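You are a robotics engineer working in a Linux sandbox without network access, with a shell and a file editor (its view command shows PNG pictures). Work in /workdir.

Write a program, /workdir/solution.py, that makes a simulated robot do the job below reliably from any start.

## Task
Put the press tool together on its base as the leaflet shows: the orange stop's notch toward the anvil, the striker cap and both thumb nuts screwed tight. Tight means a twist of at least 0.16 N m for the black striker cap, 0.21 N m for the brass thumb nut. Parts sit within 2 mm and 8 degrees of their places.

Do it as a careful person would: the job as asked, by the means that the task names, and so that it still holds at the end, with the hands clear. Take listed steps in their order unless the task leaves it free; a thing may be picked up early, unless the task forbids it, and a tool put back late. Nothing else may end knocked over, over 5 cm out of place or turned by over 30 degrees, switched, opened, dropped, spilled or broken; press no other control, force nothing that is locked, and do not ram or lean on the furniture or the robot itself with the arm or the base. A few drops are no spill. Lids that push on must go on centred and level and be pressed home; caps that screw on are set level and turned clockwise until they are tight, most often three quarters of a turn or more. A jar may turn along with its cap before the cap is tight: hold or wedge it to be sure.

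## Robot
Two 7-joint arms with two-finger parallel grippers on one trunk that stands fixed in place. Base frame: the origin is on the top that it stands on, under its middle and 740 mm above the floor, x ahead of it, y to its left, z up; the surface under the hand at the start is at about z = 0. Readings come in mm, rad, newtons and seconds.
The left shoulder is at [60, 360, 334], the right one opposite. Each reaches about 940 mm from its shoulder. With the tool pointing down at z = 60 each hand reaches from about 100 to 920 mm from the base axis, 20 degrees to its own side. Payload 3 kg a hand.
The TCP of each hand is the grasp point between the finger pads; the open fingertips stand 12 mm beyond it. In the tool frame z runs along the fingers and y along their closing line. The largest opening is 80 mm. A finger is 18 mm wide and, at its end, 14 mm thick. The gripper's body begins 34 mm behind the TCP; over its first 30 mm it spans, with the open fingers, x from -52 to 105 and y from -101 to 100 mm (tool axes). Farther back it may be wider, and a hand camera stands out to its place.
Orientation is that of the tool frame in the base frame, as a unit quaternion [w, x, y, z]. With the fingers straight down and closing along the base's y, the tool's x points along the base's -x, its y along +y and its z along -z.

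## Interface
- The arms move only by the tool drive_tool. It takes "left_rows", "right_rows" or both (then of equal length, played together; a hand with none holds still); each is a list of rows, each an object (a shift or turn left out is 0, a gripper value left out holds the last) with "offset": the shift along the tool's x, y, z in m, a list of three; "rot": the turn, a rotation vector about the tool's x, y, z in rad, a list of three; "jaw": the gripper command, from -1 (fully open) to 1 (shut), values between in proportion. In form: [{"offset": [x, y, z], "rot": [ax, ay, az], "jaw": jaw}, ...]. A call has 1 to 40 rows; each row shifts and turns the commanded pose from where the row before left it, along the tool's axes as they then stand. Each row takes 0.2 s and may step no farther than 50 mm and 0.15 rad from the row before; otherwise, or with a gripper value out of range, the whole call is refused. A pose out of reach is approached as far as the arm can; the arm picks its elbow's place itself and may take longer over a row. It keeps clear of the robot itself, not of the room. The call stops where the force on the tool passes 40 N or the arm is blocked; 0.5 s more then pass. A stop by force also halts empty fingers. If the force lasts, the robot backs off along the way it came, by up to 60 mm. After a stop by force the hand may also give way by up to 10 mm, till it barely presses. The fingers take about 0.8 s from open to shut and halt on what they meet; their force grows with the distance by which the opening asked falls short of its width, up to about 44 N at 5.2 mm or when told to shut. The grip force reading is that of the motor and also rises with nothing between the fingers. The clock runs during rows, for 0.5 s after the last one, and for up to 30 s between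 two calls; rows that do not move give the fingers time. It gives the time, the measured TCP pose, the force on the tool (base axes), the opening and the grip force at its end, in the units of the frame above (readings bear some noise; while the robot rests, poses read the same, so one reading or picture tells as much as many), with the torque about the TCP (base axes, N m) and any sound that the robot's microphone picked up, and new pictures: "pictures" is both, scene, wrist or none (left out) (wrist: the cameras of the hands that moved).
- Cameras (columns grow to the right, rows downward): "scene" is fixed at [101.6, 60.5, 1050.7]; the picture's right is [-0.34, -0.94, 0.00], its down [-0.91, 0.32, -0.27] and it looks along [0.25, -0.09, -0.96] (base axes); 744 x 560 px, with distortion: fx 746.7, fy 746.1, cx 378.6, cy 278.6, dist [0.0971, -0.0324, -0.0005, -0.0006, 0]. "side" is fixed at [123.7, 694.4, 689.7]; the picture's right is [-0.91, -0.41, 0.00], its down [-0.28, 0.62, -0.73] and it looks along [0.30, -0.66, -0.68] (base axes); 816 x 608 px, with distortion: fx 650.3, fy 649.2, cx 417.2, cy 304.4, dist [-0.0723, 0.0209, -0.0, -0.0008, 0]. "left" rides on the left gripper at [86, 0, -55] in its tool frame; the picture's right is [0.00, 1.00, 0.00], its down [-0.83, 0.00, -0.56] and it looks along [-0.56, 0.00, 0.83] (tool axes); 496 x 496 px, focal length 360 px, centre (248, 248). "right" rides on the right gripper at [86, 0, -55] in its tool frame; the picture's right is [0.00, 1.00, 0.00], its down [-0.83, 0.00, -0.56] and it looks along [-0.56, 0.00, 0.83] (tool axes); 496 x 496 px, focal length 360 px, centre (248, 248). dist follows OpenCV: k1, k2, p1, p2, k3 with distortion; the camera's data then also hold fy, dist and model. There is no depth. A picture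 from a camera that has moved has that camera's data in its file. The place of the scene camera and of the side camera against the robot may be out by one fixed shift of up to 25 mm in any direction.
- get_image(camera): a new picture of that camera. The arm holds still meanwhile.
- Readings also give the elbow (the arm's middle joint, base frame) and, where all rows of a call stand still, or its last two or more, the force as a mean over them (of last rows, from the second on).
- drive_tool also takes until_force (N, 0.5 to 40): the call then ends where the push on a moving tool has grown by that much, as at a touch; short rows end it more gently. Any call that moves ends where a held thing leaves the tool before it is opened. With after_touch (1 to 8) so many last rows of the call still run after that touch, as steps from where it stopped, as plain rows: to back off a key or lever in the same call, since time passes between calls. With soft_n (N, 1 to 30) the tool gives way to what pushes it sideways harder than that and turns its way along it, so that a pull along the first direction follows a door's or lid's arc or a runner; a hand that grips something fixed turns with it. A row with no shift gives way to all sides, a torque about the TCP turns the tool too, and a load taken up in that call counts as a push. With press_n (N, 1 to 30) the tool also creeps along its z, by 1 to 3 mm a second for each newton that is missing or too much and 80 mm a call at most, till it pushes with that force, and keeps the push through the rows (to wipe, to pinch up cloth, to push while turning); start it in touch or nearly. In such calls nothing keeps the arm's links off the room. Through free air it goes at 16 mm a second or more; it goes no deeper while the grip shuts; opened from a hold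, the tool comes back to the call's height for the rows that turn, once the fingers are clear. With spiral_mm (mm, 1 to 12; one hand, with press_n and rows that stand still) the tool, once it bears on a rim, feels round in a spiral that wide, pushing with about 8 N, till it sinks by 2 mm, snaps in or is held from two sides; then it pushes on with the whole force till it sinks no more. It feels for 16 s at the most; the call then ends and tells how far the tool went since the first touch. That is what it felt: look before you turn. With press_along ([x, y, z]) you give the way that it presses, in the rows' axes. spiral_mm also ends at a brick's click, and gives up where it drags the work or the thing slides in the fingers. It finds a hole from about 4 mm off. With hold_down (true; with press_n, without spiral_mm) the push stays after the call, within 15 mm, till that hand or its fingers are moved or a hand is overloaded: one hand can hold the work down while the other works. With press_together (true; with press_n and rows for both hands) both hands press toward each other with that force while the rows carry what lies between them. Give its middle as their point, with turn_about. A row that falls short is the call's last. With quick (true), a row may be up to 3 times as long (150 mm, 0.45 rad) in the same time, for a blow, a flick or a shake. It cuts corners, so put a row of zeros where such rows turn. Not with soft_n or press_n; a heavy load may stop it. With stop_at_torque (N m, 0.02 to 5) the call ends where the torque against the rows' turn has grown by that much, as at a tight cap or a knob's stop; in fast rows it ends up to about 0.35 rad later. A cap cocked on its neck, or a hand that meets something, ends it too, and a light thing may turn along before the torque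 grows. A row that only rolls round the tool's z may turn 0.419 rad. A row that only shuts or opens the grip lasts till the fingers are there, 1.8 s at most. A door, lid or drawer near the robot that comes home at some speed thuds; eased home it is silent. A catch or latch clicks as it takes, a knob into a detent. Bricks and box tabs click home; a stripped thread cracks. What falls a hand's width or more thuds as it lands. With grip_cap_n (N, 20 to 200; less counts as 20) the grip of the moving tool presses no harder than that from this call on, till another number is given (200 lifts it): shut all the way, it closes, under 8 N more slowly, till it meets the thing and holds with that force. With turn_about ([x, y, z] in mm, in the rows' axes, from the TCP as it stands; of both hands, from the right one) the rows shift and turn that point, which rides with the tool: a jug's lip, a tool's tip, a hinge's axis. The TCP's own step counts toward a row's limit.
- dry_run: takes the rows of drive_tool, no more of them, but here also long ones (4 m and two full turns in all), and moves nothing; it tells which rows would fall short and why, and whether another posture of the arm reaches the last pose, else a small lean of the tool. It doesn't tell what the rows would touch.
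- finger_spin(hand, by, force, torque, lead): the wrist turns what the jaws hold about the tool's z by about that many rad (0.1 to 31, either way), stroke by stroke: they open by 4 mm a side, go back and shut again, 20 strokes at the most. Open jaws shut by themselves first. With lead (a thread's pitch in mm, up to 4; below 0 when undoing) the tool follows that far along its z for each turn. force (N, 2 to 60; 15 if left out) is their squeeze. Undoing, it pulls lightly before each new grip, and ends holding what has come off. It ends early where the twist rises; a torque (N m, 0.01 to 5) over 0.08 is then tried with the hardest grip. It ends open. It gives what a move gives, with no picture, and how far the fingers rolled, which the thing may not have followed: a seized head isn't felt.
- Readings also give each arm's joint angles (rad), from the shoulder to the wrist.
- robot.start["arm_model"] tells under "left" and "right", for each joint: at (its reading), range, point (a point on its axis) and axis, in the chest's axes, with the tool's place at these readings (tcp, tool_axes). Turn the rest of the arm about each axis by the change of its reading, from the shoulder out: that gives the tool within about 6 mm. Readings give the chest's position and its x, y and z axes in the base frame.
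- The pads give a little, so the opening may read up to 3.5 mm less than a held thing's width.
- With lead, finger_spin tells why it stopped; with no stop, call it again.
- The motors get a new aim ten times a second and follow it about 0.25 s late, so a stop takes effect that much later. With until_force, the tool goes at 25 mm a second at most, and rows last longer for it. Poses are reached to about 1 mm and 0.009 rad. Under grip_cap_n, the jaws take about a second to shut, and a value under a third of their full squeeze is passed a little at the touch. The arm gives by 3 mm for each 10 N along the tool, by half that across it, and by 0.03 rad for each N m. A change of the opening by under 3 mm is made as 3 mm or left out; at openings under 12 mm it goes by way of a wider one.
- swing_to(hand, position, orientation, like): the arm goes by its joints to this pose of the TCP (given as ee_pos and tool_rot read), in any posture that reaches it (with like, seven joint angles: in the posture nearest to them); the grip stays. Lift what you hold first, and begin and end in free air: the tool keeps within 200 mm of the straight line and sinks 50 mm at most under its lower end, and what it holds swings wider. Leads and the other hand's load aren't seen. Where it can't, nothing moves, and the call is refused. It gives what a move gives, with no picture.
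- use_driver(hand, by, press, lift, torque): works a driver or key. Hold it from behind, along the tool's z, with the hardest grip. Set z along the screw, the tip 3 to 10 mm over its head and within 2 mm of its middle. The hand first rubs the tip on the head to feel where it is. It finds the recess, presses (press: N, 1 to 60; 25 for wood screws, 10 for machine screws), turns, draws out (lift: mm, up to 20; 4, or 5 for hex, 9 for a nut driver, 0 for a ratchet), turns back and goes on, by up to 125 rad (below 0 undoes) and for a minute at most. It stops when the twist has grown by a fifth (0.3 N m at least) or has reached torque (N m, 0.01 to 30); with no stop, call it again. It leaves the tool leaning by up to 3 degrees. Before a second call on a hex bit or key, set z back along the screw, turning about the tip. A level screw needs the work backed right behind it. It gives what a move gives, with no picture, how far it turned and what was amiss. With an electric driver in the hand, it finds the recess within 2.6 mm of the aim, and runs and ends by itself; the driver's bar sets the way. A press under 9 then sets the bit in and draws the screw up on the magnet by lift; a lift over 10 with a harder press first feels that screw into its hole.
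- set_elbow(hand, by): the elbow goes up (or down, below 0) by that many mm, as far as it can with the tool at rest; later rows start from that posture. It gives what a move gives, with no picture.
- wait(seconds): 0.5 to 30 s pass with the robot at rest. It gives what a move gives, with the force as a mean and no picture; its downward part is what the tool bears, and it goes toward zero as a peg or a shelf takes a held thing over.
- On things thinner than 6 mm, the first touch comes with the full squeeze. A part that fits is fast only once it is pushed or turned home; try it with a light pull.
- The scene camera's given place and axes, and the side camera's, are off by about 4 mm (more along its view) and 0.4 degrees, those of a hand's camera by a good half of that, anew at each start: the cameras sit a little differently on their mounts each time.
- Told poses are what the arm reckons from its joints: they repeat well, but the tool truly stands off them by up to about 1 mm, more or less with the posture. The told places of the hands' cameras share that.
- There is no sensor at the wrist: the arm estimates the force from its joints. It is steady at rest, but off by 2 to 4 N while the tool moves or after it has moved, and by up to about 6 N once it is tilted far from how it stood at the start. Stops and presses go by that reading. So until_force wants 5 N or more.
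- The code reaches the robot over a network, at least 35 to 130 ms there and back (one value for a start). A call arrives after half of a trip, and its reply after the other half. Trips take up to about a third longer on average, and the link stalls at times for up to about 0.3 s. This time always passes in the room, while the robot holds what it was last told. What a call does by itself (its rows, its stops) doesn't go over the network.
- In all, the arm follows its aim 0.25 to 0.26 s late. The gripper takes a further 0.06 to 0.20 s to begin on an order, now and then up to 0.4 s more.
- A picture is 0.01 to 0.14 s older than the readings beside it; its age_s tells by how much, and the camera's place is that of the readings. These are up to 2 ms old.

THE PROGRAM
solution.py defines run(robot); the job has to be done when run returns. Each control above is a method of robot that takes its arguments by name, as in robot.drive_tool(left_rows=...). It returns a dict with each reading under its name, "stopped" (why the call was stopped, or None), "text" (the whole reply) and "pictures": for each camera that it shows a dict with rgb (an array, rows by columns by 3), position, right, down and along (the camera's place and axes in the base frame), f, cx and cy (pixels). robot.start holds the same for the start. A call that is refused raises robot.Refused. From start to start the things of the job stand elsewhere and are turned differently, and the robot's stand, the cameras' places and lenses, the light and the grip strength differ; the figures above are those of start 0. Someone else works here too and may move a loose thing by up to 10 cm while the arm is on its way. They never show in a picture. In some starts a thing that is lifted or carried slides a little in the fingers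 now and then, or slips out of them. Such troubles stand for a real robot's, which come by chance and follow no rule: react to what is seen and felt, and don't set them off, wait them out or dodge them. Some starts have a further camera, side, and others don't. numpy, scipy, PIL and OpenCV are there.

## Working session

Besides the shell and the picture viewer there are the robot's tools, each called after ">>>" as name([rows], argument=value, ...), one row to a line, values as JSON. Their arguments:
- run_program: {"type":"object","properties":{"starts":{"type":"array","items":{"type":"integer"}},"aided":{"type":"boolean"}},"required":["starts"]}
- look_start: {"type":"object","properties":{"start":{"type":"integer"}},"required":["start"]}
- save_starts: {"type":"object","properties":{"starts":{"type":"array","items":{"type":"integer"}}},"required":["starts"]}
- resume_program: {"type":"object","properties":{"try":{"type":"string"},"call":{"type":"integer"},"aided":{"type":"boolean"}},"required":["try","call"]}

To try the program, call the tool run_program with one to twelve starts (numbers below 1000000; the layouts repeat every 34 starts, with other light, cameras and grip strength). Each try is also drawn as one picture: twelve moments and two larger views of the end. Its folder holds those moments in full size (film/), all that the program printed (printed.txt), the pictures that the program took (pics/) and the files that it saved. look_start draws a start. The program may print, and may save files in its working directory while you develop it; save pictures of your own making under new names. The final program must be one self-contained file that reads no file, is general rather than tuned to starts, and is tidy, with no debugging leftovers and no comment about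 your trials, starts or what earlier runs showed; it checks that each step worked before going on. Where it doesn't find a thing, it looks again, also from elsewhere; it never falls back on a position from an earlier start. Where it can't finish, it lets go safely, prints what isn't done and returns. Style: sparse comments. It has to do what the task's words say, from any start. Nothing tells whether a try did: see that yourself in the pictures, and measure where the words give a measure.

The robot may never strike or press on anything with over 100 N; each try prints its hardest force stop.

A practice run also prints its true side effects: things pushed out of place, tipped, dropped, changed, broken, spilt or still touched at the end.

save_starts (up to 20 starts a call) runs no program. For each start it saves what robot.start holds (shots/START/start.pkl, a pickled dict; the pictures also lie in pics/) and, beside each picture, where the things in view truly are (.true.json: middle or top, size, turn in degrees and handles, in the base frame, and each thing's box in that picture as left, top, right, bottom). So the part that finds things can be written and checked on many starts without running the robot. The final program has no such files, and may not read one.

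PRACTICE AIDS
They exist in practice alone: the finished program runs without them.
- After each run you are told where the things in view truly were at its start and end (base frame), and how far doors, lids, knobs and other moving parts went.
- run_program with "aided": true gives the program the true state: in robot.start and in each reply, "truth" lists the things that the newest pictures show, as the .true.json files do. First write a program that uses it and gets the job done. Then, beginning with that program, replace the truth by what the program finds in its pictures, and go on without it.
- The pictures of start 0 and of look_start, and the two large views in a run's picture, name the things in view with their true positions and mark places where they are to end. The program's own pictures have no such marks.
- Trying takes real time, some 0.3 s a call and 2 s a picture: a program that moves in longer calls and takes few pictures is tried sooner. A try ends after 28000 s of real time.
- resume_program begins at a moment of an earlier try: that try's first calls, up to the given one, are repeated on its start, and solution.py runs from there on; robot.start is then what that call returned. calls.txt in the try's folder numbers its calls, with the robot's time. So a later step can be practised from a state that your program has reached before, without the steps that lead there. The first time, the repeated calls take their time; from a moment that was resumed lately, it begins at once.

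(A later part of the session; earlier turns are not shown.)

```bash
cd /workdir; cat src/00_head.py src/10_shapes.py src/20_arm.py
```

```text
"""Puts the press tool together on its base, in the leaflet's order.

Lengths are in mm and angles in rad, in the robot's base frame unless a name says otherwise.
"""
import collections
import copy
import functools
import heapq
import itertools

import cv2
import numpy as np
from scipy import fft
from scipy.spatial.transform import Rotation

UP = np.array([0.0, 0.0, 1.0])
TOOL_DOWN = np.diag([-1.0, 1.0, -1.0])


class Trouble(Exception):
    """A step that did not work out."""


class Hopeless(Exception):
    """A step that is not worth another try."""


def vec(*values):
    return np.array(values, float)


def unit(v):
    return v / np.maximum(np.linalg.norm(v, axis=-1, keepdims=True), 1e-9)


def wrap(angle, period=2 * np.pi):
    return (angle + period / 2) % period - period / 2


def axis_turn(angle, i, j):
    angle = np.asarray(angle, float)
    rot = np.zeros(angle.shape + (3, 3))
    rot[..., 3 - i - j, 3 - i - j] = 1
    rot[..., i, i] = rot[..., j, j] = np.cos(angle)
    rot[..., j, i] = np.sin(angle)
    rot[..., i, j] = -rot[..., j, i]
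    return rot


def rot_x(angle):
    return axis_turn(angle, 1, 2)


def rot_y(angle):
    return axis_turn(angle, 2, 0)


def rot_z(angle):
    return axis_turn(angle, 0, 1)


def from_rotvec(v):
    return Rotation.from_rotvec(v).as_matrix()


def to_rotvec(rot):
    return Rotation.from_matrix(rot).as_rotvec()


def apply(rot, v):
    return (rot @ np.asarray(v, float)[..., None])[..., 0]


class Pose:
    """A place and a turn; `a @ b` chains poses and `a(points)` carries points out of a's frame."""

    def __init__(self, pos=(0, 0, 0), rot=None):
        self.pos = np.array(pos, float)
        self.rot = np.eye(3) if rot is None else np.array(rot, float)

    def __matmul__(self, other):
        return Pose(self(other.pos), self.rot @ other.rot)

    def __call__(self, points):
        return np.asarray(points, float) @ self.rot.T + self.pos

    def inverse(self):
        return Pose(-self.rot.T @ self.pos, self.rot.T)

    def moved(self, shift):
        return Pose(self.pos + shift, self.rot)

    def toward(self, other, share):
        turn = from_rotvec(share * to_rotvec(self.rot.T @ other.rot))
        return Pose(self.pos + share * (other.pos - self.pos), self.rot @ turn)

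    def apart(self, other):
        """Distance and angle to another pose."""
        return np.linalg.norm(other.pos - self.pos), np.linalg.norm(to_rotvec(self.rot.T @ other.rot))

    @property
    def yaw(self):
        return np.arctan2(self.rot[1, 0], self.rot[0, 0])

    @property
    def tilt(self):
        return np.arccos(np.clip(self.rot[2, 2], -1, 1))


def flat_pose(x, y, z=0.0, yaw=0.0):
    return Pose((x, y, z), rot_z(yaw))


# ---------------------------------------------------------------- shapes

class Solid:
    """An upright prism whose outline is a rectangle with round corners, or a circle."""

    def __init__(self, half_x, half_y, corner, z0, z1, x=0.0, y=0.0, bevel=0.5):
        self.centre = vec(x, y, (z0 + z1) / 2)
        self.half = vec(half_x, half_y, (z1 - z0) / 2)
        self.corner, self.bevel, self.z0, self.z1 = corner, bevel, z0, z1
        self.round = corner == half_x == half_y

    def distance(self, points):
        d = np.abs(points - self.centre) - self.half
        dx, dy, dz = d[..., 0] + self.corner, d[..., 1] + self.corner, d[..., 2]
        side = np.hypot(np.maximum(dx, 0), np.maximum(dy, 0)) + np.minimum(np.maximum(dx, dy), 0) - self.corner
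        return np.hypot(np.maximum(side, 0), np.maximum(dz, 0)) + np.minimum(np.maximum(side, dz), 0)

    def hides(self, points, eye, grow):
        """Which points lie in or behind the solid, grown by a margin, as seen from the eye."""
        start, ray = points - self.centre, eye - points + 1e-9
        half = self.half + grow - (0 if self.round else 0.3 * self.corner * vec(1, 1, 0))
        a, b = (-half - start) / ray, (half - start) / ray
        enter = functools.reduce(np.maximum, np.minimum(a, b).T, 0)
        leave = functools.reduce(np.minimum, np.maximum(a, b).T, 1)
        hidden = enter < leave
        if self.round:
            nearest = -(start[:, :2] * ray[:, :2]).sum(1) / (ray[:, :2] ** 2).sum(1)
            at = start + np.clip(nearest, enter, np.maximum(enter, leave))[:, None] * ray
            hidden &= np.hypot(at[:, 0], at[:, 1]) < half[0]
        return hidden

    @functools.lru_cache(maxsize=256)
    def outline(self, step):
        """Points round the outline at z = 0, with their outward normals."""
        core = self.half[:2] - self.corner
        points, normals = [], []
        for k, signs in enumerate(((1, 1), (-1, 1), (-1, -1), (1, -1))):
            count = max(int(self.corner * np.pi / 2 / step + 0.5), 5 if self.round else 1)
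            angle = (k + (np.arange(count) + 0.5) / count) * np.pi / 2
            arc = np.c_[np.cos(angle), np.sin(angle)]
            count = int(2 * core[k % 2] / step)
            out = rot_z((k + 1) * np.pi / 2)[:2, 0]
            run = np.outer((np.arange(count) + 0.5) / max(count, 1) * 2 * core[k % 2], (-out[1], out[0]))
            points += [core * signs + self.corner * arc, core * signs + self.corner * out + run]
            normals += [arc, np.tile(out, (count, 1))]
        points, normals = np.concatenate(points) + self.centre[:2], np.concatenate(normals)
        return np.c_[points, np.zeros(len(points))], np.c_[normals, np.zeros(len(points))]

    def silhouette(self, eye, step):
        """Points and tangents of the outer contour as seen from the eye."""
        ring, out = self.outline(step)
        facing = ((eye - ring) * out).sum(1)
        points, tangents = [], []
        for z, up in ((self.z1, 1), (self.z0, -1)):
            height = (eye[2] - z) * up
            on = facing * height < 0
            normal = unit(abs(height) * out[on] + np.abs(facing[on, None]) * up * UP)
            points.append(ring[on] + z * UP + self.bevel * (normal - out[on] - up * UP))
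            tangents.append(np.cross(UP, out[on]))
        away = np.hypot(*(eye - self.centre)[:2])
        if self.round and away > self.corner:
            bearing = np.arctan2(*(eye - self.centre)[1::-1])
            view = max(away / np.linalg.norm(eye - self.centre), 0.2)
            heights = np.arange(self.z0 + 1.5, self.z1 - 1, step / view)
            for side in (1, -1):
                foot = self.centre * (1, 1, 0) + self.corner * rot_z(bearing + side * np.arccos(self.corner / away))[:, 0]
                points.append(foot + np.outer(heights, UP))
                tangents.append(np.tile(UP, (len(heights), 1)))
        return np.concatenate(points), np.concatenate(tangents)


def drum(radius, z0, z1, x=0.0, y=0.0, bevel=0.5):
    return Solid(radius, radius, radius, z0, z1, x, y, bevel)


def rim(solid, step=2.0):
    ring, out = solid.outline(step)
    return ring + solid.z1 * UP, np.cross(UP, out)


def circle(radius, z, x=0.0, y=0.0):
    return rim(drum(radius, z, z, x, y))


def stroke(*corners, step=2.0):
    points, tangents = [], []
    for a, b in zip(np.array(corners[:-1], float), np.array(corners[1:], float)):
        count = max(int(np.linalg.norm(b - a) / step), 2)
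        points.append(a + np.outer((np.arange(count) + 0.5) / count, b - a))
        tangents.append(np.tile(unit(b - a), (count, 1)))
    return np.concatenate(points), np.concatenate(tangents)


class Shape:
    """Solids, and marks on them such as the rims of holes. The origin is the middle of the foot."""

    def __init__(self, solids, marks=(), step=2.0, cut=None):
        self.solids, self.marks, self.step, self.cut = solids, marks, step, cut
        self.height = max((s.z1 for s in solids), default=0)
        self.radius = max((np.hypot(*s.centre[:2]) + np.hypot(*(s.half[:2] - s.corner)) + s.corner
                           for s in solids), default=0)
        self.round = all(s.round and not s.centre[:2].any() for s in solids)

    def distance(self, points):
        return np.min([s.distance(points) for s in self.solids], axis=0)

    def hides(self, points, eye, grow):
        hidden = np.zeros(len(points), bool)
        for s in self.solids:
            hidden |= s.hides(points, eye, grow)
        return hidden

    def edges(self, eye):
        """Points and tangents of the edges that the eye sees."""
        parts = [s.silhouette(eye, self.step) for s in self.solids] + list(self.marks)
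        points, tangents = (np.concatenate(column) for column in zip(*parts))
        shown = ~self.hides(points, eye, -0.9)
        if self.cut:
            shown &= self.cut.distance(points) > 0
        return points[shown], tangents[shown]


POST_X, POST_TOP, BASE_TOP = 60.0, 122.0, 24.0
DOWEL_X, DOWEL_Y = 24.0, 36.0
BLOCK_HOLES, RACK_TOP = (-46.0, -6.0, 34.0), 14.0

SHAPES = {
    "base": Shape(
        [Solid(85, 52, 6.3, 0, BASE_TOP, bevel=1.2)]
        + [drum(r, z0, z1, s * POST_X) for s in (1, -1) for r, z0, z1 in ((8, BASE_TOP, 101), (4.9, 101, POST_TOP - 0.5))],
        [stroke((-25, -36, BASE_TOP), (25, -36, BASE_TOP), (0, -48, BASE_TOP), (-25, -36, BASE_TOP)),
         rim(Solid(84.6, 51.6, 6, 0, BASE_TOP - 0.4), 4.0), circle(16.5, BASE_TOP)]
        + [circle(5.4, BASE_TOP, s * DOWEL_X, DOWEL_Y) for s in (1, -1)], step=3.0, cut=Solid(90, 60, 0, -1, 10)),
    "anvil": Shape([drum(14.9, 0, 22, bevel=0.8)], [circle(10, 22)]),
    "dowel": Shape([drum(3.95, 0, 34, bevel=1.0)], [circle(3.6, 34)], step=1.2),
    "stop": Shape([Solid(35.9, 10.8, 0.5, 0, 12, bevel=0.2)],
                  [stroke((-11.5, -10.3, 12), (0, -1.5, 12), (11.5, -10.3, 12))]
                  + [circle(5.1, 12, s * DOWEL_X, 2) for s in (1, -1)], cut=Solid(12, 0.7, 0, -1, 13, y=-11.1)),
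    "collar": Shape([drum(12.9, 0, 26, bevel=0.8)], [circle(9.1, 26)]),
    "stripper": Shape([Solid(78, 18, 7, 0, 8)], [circle(7.6, 8)] + [circle(9.5, 8, s * POST_X) for s in (1, -1)], step=3.0),
    "spring": Shape([drum(12.8, 0.6, 32, bevel=0.1)], [circle(8.6, 32)]),
    "plate": Shape([Solid(80, 22.9, 7.6, 0, 14), drum(13.8, 14, 20, bevel=1.2)],
                   [circle(11.3, 20)] + [circle(9.4, 14, s * POST_X) for s in (1, -1)], step=3.0),
    "punch": Shape([drum(5.9, 0, 52.5), drum(9.9, 52.5, 67)], [circle(9.6, 67)], step=1.5),
    "cap": Shape([drum(18.9, 0, 20, bevel=1.3), drum(9, 20, 32, bevel=1.0)]),
    "nut": Shape([drum(15.9, 5, 16), drum(9, 0, 5)], [circle(5.5, 16)]),
    "block": Shape([Solid(70, 23, 3.3, 0, 20)], [circle(6, 20, x) for x in BLOCK_HOLES], step=3.0),
    "rack": Shape([Solid(6, 105, 0.5, 0, 14, x=s * 30) for s in (1, -1)]
                  + [Solid(24, 6, 0.5, 0, 8, y=s * 90) for s in (1, -1)], step=4.0),
    "leaflet": Shape([Solid(210, 148.5, 0.5, -4, 0, y=148.5)], step=8.0),
}
LEAFLET_LEAN = np.radians(62)


class Thing:
    """A shape somewhere in the room; `doubt` is the margin that the arms keep to it."""

    def __init__(self, kind, pose, doubt=2.0, shape=None):
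        self.kind, self.pose, self.doubt = kind, pose, doubt
        self.shape = shape or SHAPES[kind]

    @property
    def middle(self):
        return self.pose(self.shape.height / 2 * UP)

    def distance(self, points):
        return self.shape.distance(self.pose.inverse()(points)) - self.doubt

    def hides(self, points, eye, grow=1.0):
        inverse = self.pose.inverse()
        return self.shape.hides(inverse(points), inverse(eye), grow)


# ---------------------------------------------------------------- arm kinematics

UPPER_ARM = vec(82.5, 0, 316)
FOREARM = vec(-82.5, 0, 384)
WRIST_TO_TCP = vec(-88, 0, 207)

# Balls round the links: the joint whose frame carries each, its centre there and its radius.
SHOULDER_BALLS = [(0, 0, y, 0, 58) for y in (-72, -25, 25, 72)] + [(0, 0, -45, -75, 55), (1, 0, 45, 75, 55)]
UPPER_BALLS = ([(2, 0, 0, z, 57) for z in (120, 165, 210)] + [(2, 40, 35, 265, 55)]
               + [(3, 0, y, 0, 56) for y in (-55, 0, 55)] + [(3, -45, -30, 50, 55)])
FORE_BALLS = ([(3, -82.5, 0, z, 57) for z in (110, 160)] + [(4, 0, -35, -175, 52)]
              + [(4, 0, -80, z, 36) for z in (-140, -100, -60)])
WRIST_BALLS = ([(4, 0, y, 0, 50) for y in (-80, -40, 5)] + [(5, -45, 0, 0, 48)]
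               + [(5, -88, 0, z, 47) for z in (-35, 5, 45, 75)])
LINK_BALLS = np.array(SHOULDER_BALLS + UPPER_BALLS + FORE_BALLS + WRIST_BALLS, float)
FIRST_UPPER = len(SHOULDER_BALLS)
FIRST_FORE = FIRST_UPPER + len(UPPER_BALLS)
FIRST_WRIST = FIRST_FORE + len(FORE_BALLS)


class Arm:
    """Kinematics of one arm. Postures use the right arm's signs and may come in batches."""

    def __init__(self, model, chest):
        self.shoulder = np.add(chest, model["point"][0])
        side = np.sign(model["axis"][0][2])
        self.signs = vec(side, 1, side, 1, side, 1, side)
        self.low, self.high = np.sort(np.array(model["range"]) * self.signs[:, None], axis=1).T

    def frames(self, q):
        """Places and turns of the seven joints; the last is the tool's."""
        rots = [rot_z(q[..., 0])]
        for i in range(1, 7):
            rots.append(rots[-1] @ (rot_y if i % 2 else rot_z)(q[..., i]))
        elbow = self.shoulder + rots[2] @ UPPER_ARM
        wrist = elbow + rots[3] @ FOREARM
        shoulder = np.broadcast_to(self.shoulder, elbow.shape)
        places = [shoulder, shoulder, shoulder, elbow, wrist, wrist, wrist + rots[5] @ WRIST_TO_TCP]
        return np.stack(places, -2), np.stack(rots, -3)

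    def tool(self, q):
        places, rots = self.frames(q)
        return Pose(places[6], rots[6])

    def balls(self, q):
        places, rots = self.frames(q)
        joint = LINK_BALLS[:, 0].astype(int)
        return places[..., joint, :] + apply(rots[..., joint, :, :], LINK_BALLS[:, 1:4])

    def slack(self, q):
        return np.minimum(q - self.low, self.high - q).min(-1)

    def postures(self, pose, step=0.05):
        """All postures that reach a pose, sampled along the last joint."""
        q7 = np.tile(np.arange(self.low[6], self.high[6], step), 2)
        branch = np.repeat([1, -1], len(q7) // 2)
        rot6 = pose.rot @ rot_z(-q7)
        span = apply(rot6.transpose(0, 2, 1), pose.pos - self.shoulder) - WRIST_TO_TCP
        upper, fore = np.linalg.norm(UPPER_ARM), np.linalg.norm(FOREARM)
        straight = np.arctan2(UPPER_ARM[0], UPPER_ARM[2]) - np.arctan2(FOREARM[0], FOREARM[2])
        with np.errstate(invalid="ignore"):
            q4 = straight + np.arccos(((span ** 2).sum(1) - upper ** 2 - fore ** 2) / (2 * upper * fore))
            span4 = rot_y(-q4) @ UPPER_ARM + FOREARM
            q6 = branch * np.arccos(span4[:, 2] / np.hypot(span[:, 0], span[:, 2]))
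        q6 = wrap(q6 - np.arctan2(span[:, 0], span[:, 2]))
        span5 = apply(rot_y(q6), span)
        q5 = wrap(np.arctan2(span4[:, 1], span4[:, 0]) - np.arctan2(span5[:, 1], span5[:, 0]))
        rot3 = rot6 @ rot_y(-q6) @ rot_z(-q5) @ rot_y(-q4)
        found = []
        for s in (1, -1):
            q1 = np.arctan2(s * rot3[:, 1, 2], s * rot3[:, 0, 2])
            q2 = s * np.arccos(np.clip(rot3[:, 2, 2], -1, 1))
            q3 = np.arctan2(s * rot3[:, 2, 1], -s * rot3[:, 2, 0])
            found.append(np.stack([q1, q2, q3, q4, q5, q6, q7], 1))
        found = np.concatenate(found)
        found = found[np.isfinite(found).all(1)]
        return found[self.slack(found) > 0]

    def follow(self, q, pose):
        """The postures nearest to q that reach a nearby pose, and which of them do."""
        for _ in range(5):
            places, rots = self.frames(q)
            miss = np.c_[(pose.pos - places[:, 6]) / 300, to_rotvec(pose.rot @ rots[:, 6].transpose(0, 2, 1))]
            if np.abs(miss).max() < 2e-3:
                break
            axes = np.stack([rots[:, i, :, 1 if i % 2 else 2] for i in range(7)], 1)
            slopes = np.concatenate([np.cross(axes, places[:, 6:] - places) / 300, axes], -1)
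            gram = slopes.transpose(0, 2, 1) @ slopes + 1e-4 * np.eye(6)
            q = q + np.clip((slopes @ np.linalg.solve(gram, miss[..., None]))[..., 0], -0.3, 0.3)
        return q, np.abs(miss).max(1) < 2e-3

    def hops(self, a, b):
        """Cuts the straight way between two postures into parts along which the tool's tilt changes evenly."""
        share = np.linspace(0, 1, 9)[:, None]
        ups = self.frames(a + share * (b - a))[1][:, 6, 2]
        if np.linalg.norm(ups - unit(ups[0] + share * (ups[-1] - ups[0])), axis=1).max() < 0.14:
            return [b]
        return self.hops(a, (a + b) / 2) + self.hops((a + b) / 2, b)
```

```bash
cd /workdir; cat src/25_plan.py src/40_hand.py src/45_rig.py
```

```text
# ---------------------------------------------------------------- clearance and planning

def box_balls(x, y, z, radius, spacing):
    """Balls that line the faces of a box given by its three spans."""
    axes = [np.linspace(lo + radius, hi - radius, max(int(np.ceil((hi - lo - 2 * radius) / spacing)), 1) + 1)
            for lo, hi in map(sorted, (x, y, z))]
    grid = np.stack(np.meshgrid(*axes), -1).reshape(-1, 3)
    grid = grid[((grid == grid.min(0)) | (grid == grid.max(0))).any(1)]
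    return np.c_[grid, np.full(len(grid), radius)]


HAND_BODY = np.concatenate([
    box_balls((-21, 21), (-103, 103), (-52, -34), 7, 9),
    box_balls((-22, 22), (-103, 103), (-118, -44), 21, 14),
    box_balls((-32, 32), (-45, 45), (-125, -70), 24, 16),
    box_balls((-52, -28), (-16, 16), (-83, -44), 2, 8),
    box_balls((75, 111), (-16, 16), (-86, -49), 4, 8),
    [(x, 0, -95 + (x - 28) * 0.39, 8) for x in range(28, 85, 6)]])
HAND_CORE = np.array([(0, y, z, 24) for y in (-80, -40, 0, 40, 80) for z in (-55, -92)]
                     + [(93, 0, -67, 22), (55, 0, -84, 10), (-40, 0, -62, 22), (0, 0, -10, 24)], float)
HAND_MIDDLE, HAND_RADIUS = vec(0, 0, -50), 135.0
FAR = 40.0


@functools.lru_cache(maxsize=64)
def finger_balls(gap):
    return np.concatenate([box_balls((-half, half), (s * (gap / 2 + inner), s * (gap / 2 + outer)), z, 2, 6) for s in (1, -1)
                           for half, inner, outer, z in ((9, 0, 15, (-5, 12)), (10, 6, 21, (-14, -4)), (10.5, 10, 27, (-34, -13)))])


def hand_balls(gap, load=None):
    """The hand in the tool's frame, with a held thing whose pose is given in that frame."""
    balls = [HAND_BODY, finger_balls(gap)]
    for solid in load.shape.solids if load else ():
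        ring = solid.outline(8.0)[0]
        balls += [np.c_[load.pose(ring + z * UP), np.zeros(len(ring))] for z in (solid.z0, solid.z1)]
    return np.concatenate(balls)


def fixture(solids, pose, doubt):
    return Thing("fixture", pose, doubt, Shape(solids))


def arm_mount(shoulder, doubt):
    return fixture([drum(74, 0, 135), drum(62, 0, 270), Solid(75, 92, 25, 0, 15, x=-78), Solid(70, 70, 25, 0, 95, x=-75)],
                   flat_pose(*shoulder[:2]), doubt)


MAST = [fixture([drum(50, 0, 80), Solid(82, 27, 4, 96, 118, x=-8)], Pose(), 10.0),
        fixture([Solid(17, 17, 3, 0, 720)], Pose((0, 0, 116), rot_y(-0.2)), 14.0),
        fixture([Solid(60, 110, 10, 810, 920, x=-130)], Pose(), 14.0)]


class Room:
    """What is known of the table: its bounds and the things on it."""

    def __init__(self):
        self.right_wall, self.back_wall = -490.0, 690.0
        self.things = []

    def of(self, kind):
        return [t for t in self.things if t.kind == kind]

    def wall_gap(self, points):
        return np.minimum(points[..., 1] - self.right_wall, self.back_wall - points[..., 0])


def body_balls(arm, q):
    return np.r_[np.c_[arm.balls(q), LINK_BALLS[:, 4]], np.c_[arm.tool(q)(HAND_CORE[:, :3]), HAND_CORE[:, 3]]]


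PARKED = [vec(turn, back, 0, bend, 0, wrist, 0) for back, bend, wrist in ((-0.35, 1.75, 1.5), (-0.45, 1.0, 1.9))
          for turn in (0, -0.7, 0.7, -1.4, 1.4)]


class Obstacles:
    """The solids of some things, each with an upright box round it for a quick first test."""

    def __init__(self, things):
        pairs = [(thing, solid) for thing in things for solid in thing.shape.solids]
        self.solids = [(thing.pose.inverse(), solid, thing.doubt) for thing, solid in pairs]
        self.centres = np.array([thing.pose(solid.centre) for thing, solid in pairs])
        self.halves = np.array([np.abs(thing.pose.rot) @ solid.half + thing.doubt + FAR for thing, solid in pairs])

    def gap(self, points, radii):
        """The least distance of each batch of balls, or FAR."""
        flat, sizes = points.reshape(-1, 3), np.tile(radii, len(points))
        low, high = (np.ascontiguousarray(flat.T) + s * sizes for s in (-1, 1))
        first, last, gaps = self.centres - self.halves, self.centres + self.halves, np.full(len(flat), FAR)
        for k in np.flatnonzero(((first < high.max(1)) & (last > low.min(1))).all(1)):
            near = np.flatnonzero(((first[k, :, None] < high) & (last[k, :, None] > low)).all(0))
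            if len(near):
                inverse, solid, doubt = self.solids[k]
                gaps[near] = np.minimum(gaps[near], solid.distance(inverse(flat[near])) - doubt - sizes[near])
        return gaps.reshape(len(points), -1).min(1)


class Planner:
    """Finds postures and ways for one arm. With no posture given, the other arm is taken to make way."""

    def __init__(self, arm, room, other_arm, other_q=None, skip=()):
        self.arm, self.room = arm, room
        self.mount = Obstacles([arm_mount(arm.shoulder, 25.0)])
        self.obstacles = Obstacles(MAST + [arm_mount(other_arm.shoulder, 29.0)] + [t for t in room.things if t not in skip])
        self.other = body_balls(other_arm, PARKED[0])[:FIRST_UPPER + 3] if other_q is None else body_balls(other_arm, other_q)
        self.other[:FIRST_UPPER, 3] += 17

    def other_gap(self, points):
        squares = (points ** 2).sum(-1)[..., None] - 2 * points @ self.other[:, :3].T + (self.other[:, :3] ** 2).sum(1)
        return (np.sqrt(np.maximum(squares, 0)) - self.other[:, 3]).min(-1) - 24

    def hand_gap(self, places, rots, balls):
        """Clearance of the hand at a batch of tool poses; the table counts only when it is touched."""
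        points, radii = places[:, None] + balls[:, :3] @ rots.transpose(0, 2, 1), balls[:, 3]
        over_table = (points[..., 2] - radii).min(1)
        gap = np.minimum(self.obstacles.gap(points, radii), self.mount.gap(points, radii))
        gap = np.minimum(gap, (self.room.wall_gap(points) - radii).min(1))
        near = self.other_gap(places + rots @ HAND_MIDDLE) < HAND_RADIUS + gap
        gap[near] = np.minimum(gap[near], (self.other_gap(points[near]) - radii).min(1))
        return np.where(over_table < -0.01, over_table, gap)

    def arm_gap(self, q):
        """Clearance of the links at a batch of postures, from the room and from the robot."""
        centres, radii = self.arm.balls(q), LINK_BALLS[:, 4]
        moving, sizes = centres[:, FIRST_UPPER:], radii[FIRST_UPPER:]
        gap = (np.min([self.room.wall_gap(moving), moving[..., 2] - 30, self.other_gap(moving)], axis=0) - sizes).min(1)
        gap = np.min([gap, self.obstacles.gap(moving, sizes), self.mount.gap(centres[:, FIRST_FORE:], radii[FIRST_FORE:])], axis=0)
        places, rots = self.arm.frames(q)
        ends = np.concatenate([centres[:, FIRST_WRIST:], places[:, 6:] + HAND_CORE[:, :3] @ rots[:, 6].transpose(0, 2, 1)], 1)
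        near = slice(0, FIRST_UPPER + 3)
        apart = np.linalg.norm(ends[:, :, None] - centres[:, None, near], axis=-1)
        own = apart - np.r_[radii[FIRST_WRIST:], HAND_CORE[:, 3]][:, None] - radii[near]
        return np.minimum(gap, (own - np.where(np.arange(near.stop) < FIRST_UPPER, 27, 10)).min((1, 2)))

    def gap(self, q, balls):
        places, rots = self.arm.frames(q)
        return np.minimum(self.arm_gap(q), self.hand_gap(places[:, 6], rots[:, 6], balls))

    def strain(self, q, gap=FAR):
        """How awkward postures are."""
        twisted = 0.35 * np.abs(q[:, 2]) + 0.45 * np.abs(q[:, 4]) + 0.15 * np.abs(q[:, 0])
        stretched = 2 * np.maximum(1.0 - q[:, 3], 0)
        return twisted + stretched + 8 * np.maximum(0.25 - self.arm.slack(q), 0) + 0.04 * (FAR - gap)

    def fit_postures(self, pose):
        q = self.arm.postures(pose, 0.03)
        return q[(self.arm.slack(q) > 0.05) & (q[:, 3] > 0.62)]

    def least_cost(self, pose, now):
        """About the least that it can cost to reach a pose."""
        q = self.fit_postures(pose)
        return (self.strain(q) + 0.08 * np.abs(q - now).sum(1)).min(initial=np.inf)

    def reach(self, poses, balls, now, limit):
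        """The cost and the first posture of the best way to run through poses, or None if it is over the limit."""
        steps = [poses[0]]
        for a, b in zip(poses, poses[1:]):
            length, angle = a.apart(b)
            count = int(max(length / 35, angle / 0.3)) + 1
            steps += [a.toward(b, (i + 1) / count) for i in range(count)]
        hand = self.hand_gap(np.array([p.pos for p in steps]), np.array([p.rot for p in steps]), balls).min()
        if hand < 0:
            return None
        tightness = 3 / (1.5 + hand)
        q = self.fit_postures(steps[-1])
        q = q[self.strain(q) + tightness < limit]
        cost = np.zeros(len(q))
        for pose in steps[::-1]:
            if not len(q):
                return None
            q, good = self.arm.follow(q, pose)
            gap = self.arm_gap(q)
            cost = np.maximum(cost, self.strain(q, gap))
            order = np.argsort(cost)
            order = order[(good & (gap > 0) & (self.arm.slack(q) > 0.05) & (cost + tightness < limit))[order]]
            keep = np.r_[order[:6], order[6::max(len(order) // 14, 1)]]
            q, cost = q[keep], cost[keep]
        cost = cost + 0.08 * np.abs(q - now).sum(1) + tightness
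        return (cost.min(), q[cost.argmin()]) if (cost < limit).any() else None

    def swing_is_clear(self, a, b, balls, margins):
        """Whether the straight way between two postures is clear and keeps the tool near its chord."""
        share = np.linspace(0, 1, int(np.abs(b - a).max() / 0.05) + 3)
        q = a + share[:, None] * (b - a)
        places = self.arm.frames(q)[0][:, 6]
        chord = places[0] + share[:, None] * (places[-1] - places[0])
        if np.linalg.norm(places - chord, axis=1).max() > 170 or places[:, 2].min() < places[[0, -1], 2].min() - 35:
            return False
        travel = np.abs(b - a).max() * share
        wanted = np.minimum(np.minimum(margins[0] - 2 + 12 * travel, margins[1] - 2 + 12 * travel[::-1]), 14)
        return all((self.gap(q[k::3], balls) > wanted[k::3]).all() for k in (1, 2, 0))

    def waypoints(self, start, goal, spread, rng):
        """Postures over both ends and strewn about the way between them, half of them tilted like the ends."""
        share = np.r_[0, 1, np.clip(rng.uniform(-0.1, 1.1, 60), 0, 1)][:, None]
        q = start + share * (goal - start)
        q[2:] += rng.normal(0, spread, (60, 7)) * (0.7, 0.5, 0.7, 0.5, 1.0, 0.6, 0.7)
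        places, rots = (values[:, 6] for values in self.arm.frames(q))
        up = apply(rots, unit(rots[0, 2] + share * (rots[1, 2] - rots[0, 2])))
        places[2:, 2] = np.maximum(places[:2, 2].min(), 110) + spread * 200 * rng.random(60)
        places[:2, 2] += spread * 130
        tidy = self.arm.follow(q, Pose(places, from_rotvec(np.cross(up, UP)) @ rots))[0]
        q = np.r_[tidy[:2], rng.permutation(np.r_[tidy[2:32], q[32:]])]
        q = np.clip(q, self.arm.low + 0.07, self.arm.high - 0.07)
        return q[self.arm.frames(q)[0][:, 6, 2] > 70]

    def route(self, start, goal, balls, rng):
        """Postures to swing through from start to goal, or None."""
        nodes, blocked = np.array([start, goal]), set()
        for spread in (0, 0.4, 0.25, 0.9, 1.6):
            if spread:
                extra = self.waypoints(start, goal, spread, rng)
                nodes = np.r_[nodes, extra[self.gap(extra, balls) > 10][:26]]
            margins = self.gap(nodes, balls)
            places, rots = (values[:, 6] for values in self.arm.frames(nodes))
            toll = 0.4 + np.maximum(places[:, 2] - max(places[:2, 2].max(), 150), 0) / 200
            toll += 2 * np.linalg.norm(rots[:, None, 2] - rots[:2, 2], axis=-1).min(1)
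            length = np.linalg.norm(nodes[:, None] - nodes, axis=-1)
            queue, done, budget = [(length[0, 1], 0.0, (0,))], set(), len(blocked) + 200
            while queue and len(blocked) < budget:
                _, spent, path = heapq.heappop(queue)
                last, hop = path[-1], list(path[-2:])
                if last in done or path[-2:] in blocked:
                    continue
                if last and not self.swing_is_clear(*nodes[hop], balls, margins[hop]):
                    blocked.add(path[-2:])
                    continue
                if last == 1:
                    return list(nodes[list(path[1:])])
                done.add(last)
                for n in set(range(len(nodes))) - done:
                    cost = spent + length[last, n] + toll[n] * (n != 1)
                    heapq.heappush(queue, (cost + 1.5 * length[n, 1], cost, path + (n,)))
        return None


# ---------------------------------------------------------------- hands

CAMERA_MOUNT = Pose((86, 0, -55), rot_y(-np.arcsin(0.5623)) @ rot_z(np.pi / 2))
OPEN = 80.0
OPEN_PADS = Shape([], [stroke(*[(x, s * y, z) for x, y, z in line], step=0.7) for s in (1, -1) for line in (
    ((8.7, 43.5, 9.5), (8.7, 49, 9.5)), ((8.7, 49.4, 9), (8.7, 49.5, -3)), ((6, 49.3, -4.8), (-7.5, 49.3, -4.8)),
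    ((-10.15, 49, -4.8), (-10.15, 41, -4.8)), ((-8.7, 40.15, -4), (-8.7, 40.15, 1)))])


def finger_shape(gap):
    return Shape([Solid(half, (outer - inner) / 2, 0, z0, z1, y=s * (gap + inner + outer) / 2) for s in (1, -1)
                  for half, inner, outer, z0, z1 in ((9, 0, 15.5, -5, 12), (10, 9, 22, -14, -4), (10.5, 12, 27, -34, -13))])


class Links:
    """An arm as a chain of balls that hide things in pictures."""

    def __init__(self, balls):
        self.balls = balls

    def hides(self, points, eye):
        centres, length = self.balls[:, :3] - eye, np.linalg.norm(points - eye, axis=1, keepdims=True)
        along = (points - eye) / length @ centres.T
        return ((along > 0) & (along < length) & ((centres ** 2).sum(1) - along ** 2 < self.balls[:, 3] ** 2)).any(1)


class Hand:
    """One arm with its gripper and camera."""

    def __init__(self, rig, name):
        self.rig, self.name = rig, name
        self.arm = Arm(rig.reading["arm_model"][name], rig.reading["chest position"])
        self.aim = self.pose
        self.mount, self.mount_share = CAMERA_MOUNT, 0.5
        self.table = None
        self.load = None

    def read(self, key):
        return np.array(self.rig.reading[f"{self.name}_{key}"], float)

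    @property
    def pose(self):
        return Pose(self.read("ee_pos"), Rotation.from_quat(np.roll(self.read("tool_rot"), -1)).as_matrix())

    @property
    def q(self):
        return self.read("joint angles") * self.arm.signs

    @property
    def gap(self):
        return float(self.read("finger_gap"))

    def holds(self, width):
        return abs(self.gap + 1.5 - width) < 4.5 and self.read("grip_force") > 5

    def balls(self):
        return hand_balls(self.gap, self.load)

    def rows(self, start, poses, step):
        rows = []
        for goal in poses:
            length, angle = start.apart(goal)
            count = int(max(length / step, angle / 0.13)) + 1
            for i in range(count):
                a, b = start.toward(goal, i / count), start.toward(goal, (i + 1) / count)
                change = a.inverse() @ b
                rows.append({"offset": (change.pos / 1000).tolist(), "rot": to_rotvec(change.rot).tolist()})
            start = goal
        return rows

    def drive(self, rows, goal=None, **options):
        """Plays rows; returns why they stopped early, or None."""
        for first in range(0, len(rows), 40):
            stopped = self.rig.call("drive_tool", **{f"{self.name}_rows": rows[first:first + 40]}, **options)
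            if stopped:
                break
        if not stopped and goal and np.any(np.greater(goal.apart(self.pose), (7, 0.08))):
            stopped = "fell short"
        self.aim = self.pose if stopped or goal is None else goal
        return stopped

    def move(self, *poses, step=30.0, gap=None, **options):
        """Goes through poses on straight lines."""
        rows = self.rows(self.aim, poses, step)
        if gap is not None:
            rows[0]["jaw"] = 1 - gap / 40
        return self.drive(rows, poses[-1], **options)

    def must_move(self, *poses, **options):
        stopped = self.move(*poses, **options)
        if stopped:
            raise Trouble(f"the {self.name} hand did not get through: {stopped}")

    def shift(self, by, **options):
        return self.move(self.aim.moved(by), **options)

    def turn(self, angle, feed, **options):
        """Turns the tool clockwise about the plumb line through its TCP while lowering it."""
        down = -self.aim.rot[2]
        axis, most = (UP, 0.41) if down[2] > 0.998 else (down, 0.14)
        count = int(abs(angle) / most) + 1
        rows = [{"rot": (axis * angle / count).tolist(), "offset": (down * feed / count / 1000).tolist()}] * count
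        return self.drive(rows, Pose(self.aim.pos - feed * UP, self.aim.rot @ from_rotvec(axis * angle)), **options)

    def turn_back(self, pose):
        if self.turn(-to_rotvec(pose.rot @ self.aim.rot.T)[2], (self.aim.pos - pose.pos)[2]):
            raise Trouble(f"the {self.name} hand could not turn back")

    def settle(self, pose, point=(0, 0, 0)):
        """Corrects the aim until a point of the tool stands where the pose puts it."""
        for tolerance in (0.5, 0.7):
            now = self.pose
            miss, turn = pose(point) - now(point), to_rotvec(pose.rot @ now.rot.T)
            if np.linalg.norm(miss * (1, 1, 0.5)) < tolerance and np.linalg.norm(turn) < 0.012:
                break
            rot = from_rotvec(0.8 * turn) @ self.aim.rot
            self.must_move(Pose(self.aim(point) + 0.7 * miss - rot @ point, rot))

    def set_jaws(self, gap):
        self.drive([{"jaw": 1 - min(gap, OPEN) / 40}], self.aim)

    def swing(self, q):
        pose = self.arm.tool(q)
        stopped = self.rig.call("swing_to", hand=self.name, position=pose.pos.tolist(), like=(q * self.arm.signs).tolist(),
                                orientation=np.roll(Rotation.from_matrix(pose.rot).as_quat(), 1).tolist())
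        self.aim = self.pose if stopped else pose
        return stopped

    def calibrate(self, data):
        """Finds where the camera sits from the dark outlines of the open pads."""
        grey = np.mean(data["rgb"], axis=2)
        around = np.concatenate([(8.7, y, 2) + grid(9, 1.0, np.eye(3)[1:]) for y in (45, -45)])
        levels = sample(cv2.blur(grey, (3, 3)), Picture(data, CAMERA_MOUNT).project(around))
        for dark in np.maximum(np.percentile(levels, (25, 40)), 5):
            outlines = Picture(dict(data, rgb=np.dstack([50 * np.clip(grey / dark, 1.2, 2.2)] * 3)), CAMERA_MOUNT)
            guess = slide(OPEN_PADS, Pose(), [outlines], grid(9.5, 0.7, np.eye(3)))
            fit = Fit(OPEN_PADS, guess, [outlines], freedoms(5 * np.eye(3)), (4, 3, 2.5))
            if fit.share > self.mount_share:
                self.mount, self.mount_share = CAMERA_MOUNT.moved(-fit.pose.pos), fit.share

    def picture(self, data=None):
        """A picture whose camera place follows from the tool's; `tool` holds the tool's pose."""
        data = data or self.rig.robot.get_image(camera=self.name)["pictures"][self.name]
        if self.gap > OPEN - 0.4 and self.mount_share < 0.93:
            self.calibrate(data)
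        tool = Pose(self.read("ee_pos"), told_place(data).rot @ CAMERA_MOUNT.rot.T)
        picture = Picture(data, tool @ self.mount, self.table)
        if picture.sees_table:
            self.table = picture.table
        picture.tool = tool
        robot = [Thing("fingers", tool, shape=finger_shape(self.gap))] + MAST
        for hand in self.rig.hands:
            links = body_balls(hand.arm, hand.q)
            robot += [Links(links[:FIRST_WRIST] if hand is self else links), arm_mount(hand.arm.shoulder, 0)]
        return picture.without(*robot)


class Leg:
    """Poses that a hand runs through with a given opening, and the pose of the part at the last of them.

    Once it is planned, `hand` is the hand and `q` its posture at the first pose.
    """

    def __init__(self, cost, poses, gap, part=None):
        self.cost, self.poses, self.gap, self.part = cost, poses, gap, part
        self.hand = self.q = None


def best_leg(planner, hand, options, limit=np.inf):
    """The cheapest of the legs that the arm can run, or None."""
    best = None
    least = {end: planner.least_cost(end, hand.q) for end in {option.poses[-1] for option in options}}
    for option in sorted(options, key=lambda leg: leg.cost + least[leg.poses[-1]]):
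        if option.cost + least[option.poses[-1]] + 0.2 >= limit:
            break
        found = planner.reach(option.poses, hand_balls(option.gap), hand.q, limit - option.cost)
        if found:
            best = copy.copy(option)
            best.cost, best.hand, best.q = found[0] + option.cost, hand, found[1]
            limit = best.cost
    return best


class Rig:
    """The robot, its latest readings and what it knows of the room."""

    def __init__(self, robot):
        self.robot, self.reading = robot, dict(robot.start)
        self.hands = [Hand(self, name) for name in ("left", "right")]
        self.room = Room()
        self.rng = np.random.default_rng(0)

    def call(self, control, **arguments):
        """Runs a control; returns why it was stopped or refused, or None."""
        try:
            reply = getattr(self.robot, control)(**arguments)
        except self.robot.Refused as refusal:
            return f"refused: {refusal}"
        self.reading.update(reply)
        return reply["stopped"]

    def other(self, hand):
        return self.hands[hand is self.hands[0]]

    def planner(self, hand, skip=(), as_it_stands=False):
        other = self.other(hand)
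        return Planner(hand.arm, self.room, other.arm, other.q if as_it_stands else None, skip)

    def make_way(self, hand, postures):
        """Parks the other arm, if need be, clear of the postures that this one is to take."""
        other = self.other(hand)
        wanted = np.concatenate([body_balls(hand.arm, q) for q in [hand.q] + list(postures)])

        def room_left(q):
            balls = body_balls(other.arm, q)[FIRST_UPPER + 3:]
            apart = np.linalg.norm(balls[:, None, :3] - wanted[:, :3], axis=-1) - balls[:, 3:] - wanted[:, 3]
            return min(apart.min(), 130)

        best = room_left(other.q) + 30
        if best < 130 or other.pose.pos[2] < 300:
            clear = self.planner(other).gap(np.array(PARKED), other.balls()) > 20
            for q in sorted(itertools.compress(PARKED, clear), key=lambda q: -room_left(q)):
                if (room_left(q) > best or other.pose.pos[2] < 300) and self.swing(other, q):
                    break

    def swing(self, hand, goal):
        """Takes an arm to a posture by a clear way; False if there is none."""
        for _ in range(4):
            if np.abs(hand.q - goal).max() < 0.03:
                return True
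            route = self.planner(hand, as_it_stands=True).route(hand.q, goal, hand.balls(), self.rng)
            if route is None:
                return False
            if hand.load:
                route = [q for a, b in zip([hand.q] + route, route) for q in hand.arm.hops(a, b)]
            for q in route:
                stopped = hand.swing(q)
                if stopped and not stopped.startswith("refused"):
                    raise Trouble(f"the {hand.name} arm was stopped on its way: {stopped}")
                if stopped or q is not route[-1] and np.abs(hand.arm.balls(hand.q) - hand.arm.balls(q)).max() > 40:
                    break
            else:
                return True
        return False

    def go(self, hand, goal, later=()):
        self.make_way(hand, [goal, *later])
        if not self.swing(hand, goal):
            raise Trouble(f"the {hand.name} arm finds no clear way")

    def look_at(self, target, distance, bearing=None, hands=None):
        """A list with a picture of a spot, looking along the bearing if an arm can; empty if no arm gets there."""
        options = []
        for lean, yaw in itertools.product((-0.3, 0.0), np.arange(12) * np.pi / 6):
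            rot = rot_z(yaw) @ TOOL_DOWN @ rot_y(lean)
            tool = Pose(target - rot @ CAMERA_MOUNT(distance * UP), rot)
            options.append(Leg(0 if bearing is None else 1.5 * abs(wrap(yaw - bearing)), [tool], OPEN))
        legs = [best_leg(self.planner(hand), hand, options) for hand in hands or self.hands if not hand.load]
        for leg in sorted(filter(None, legs), key=lambda leg: leg.cost):
            self.make_way(leg.hand, [leg.q])
            if self.swing(leg.hand, leg.q):
                return [leg.hand.picture()]
        return []
```

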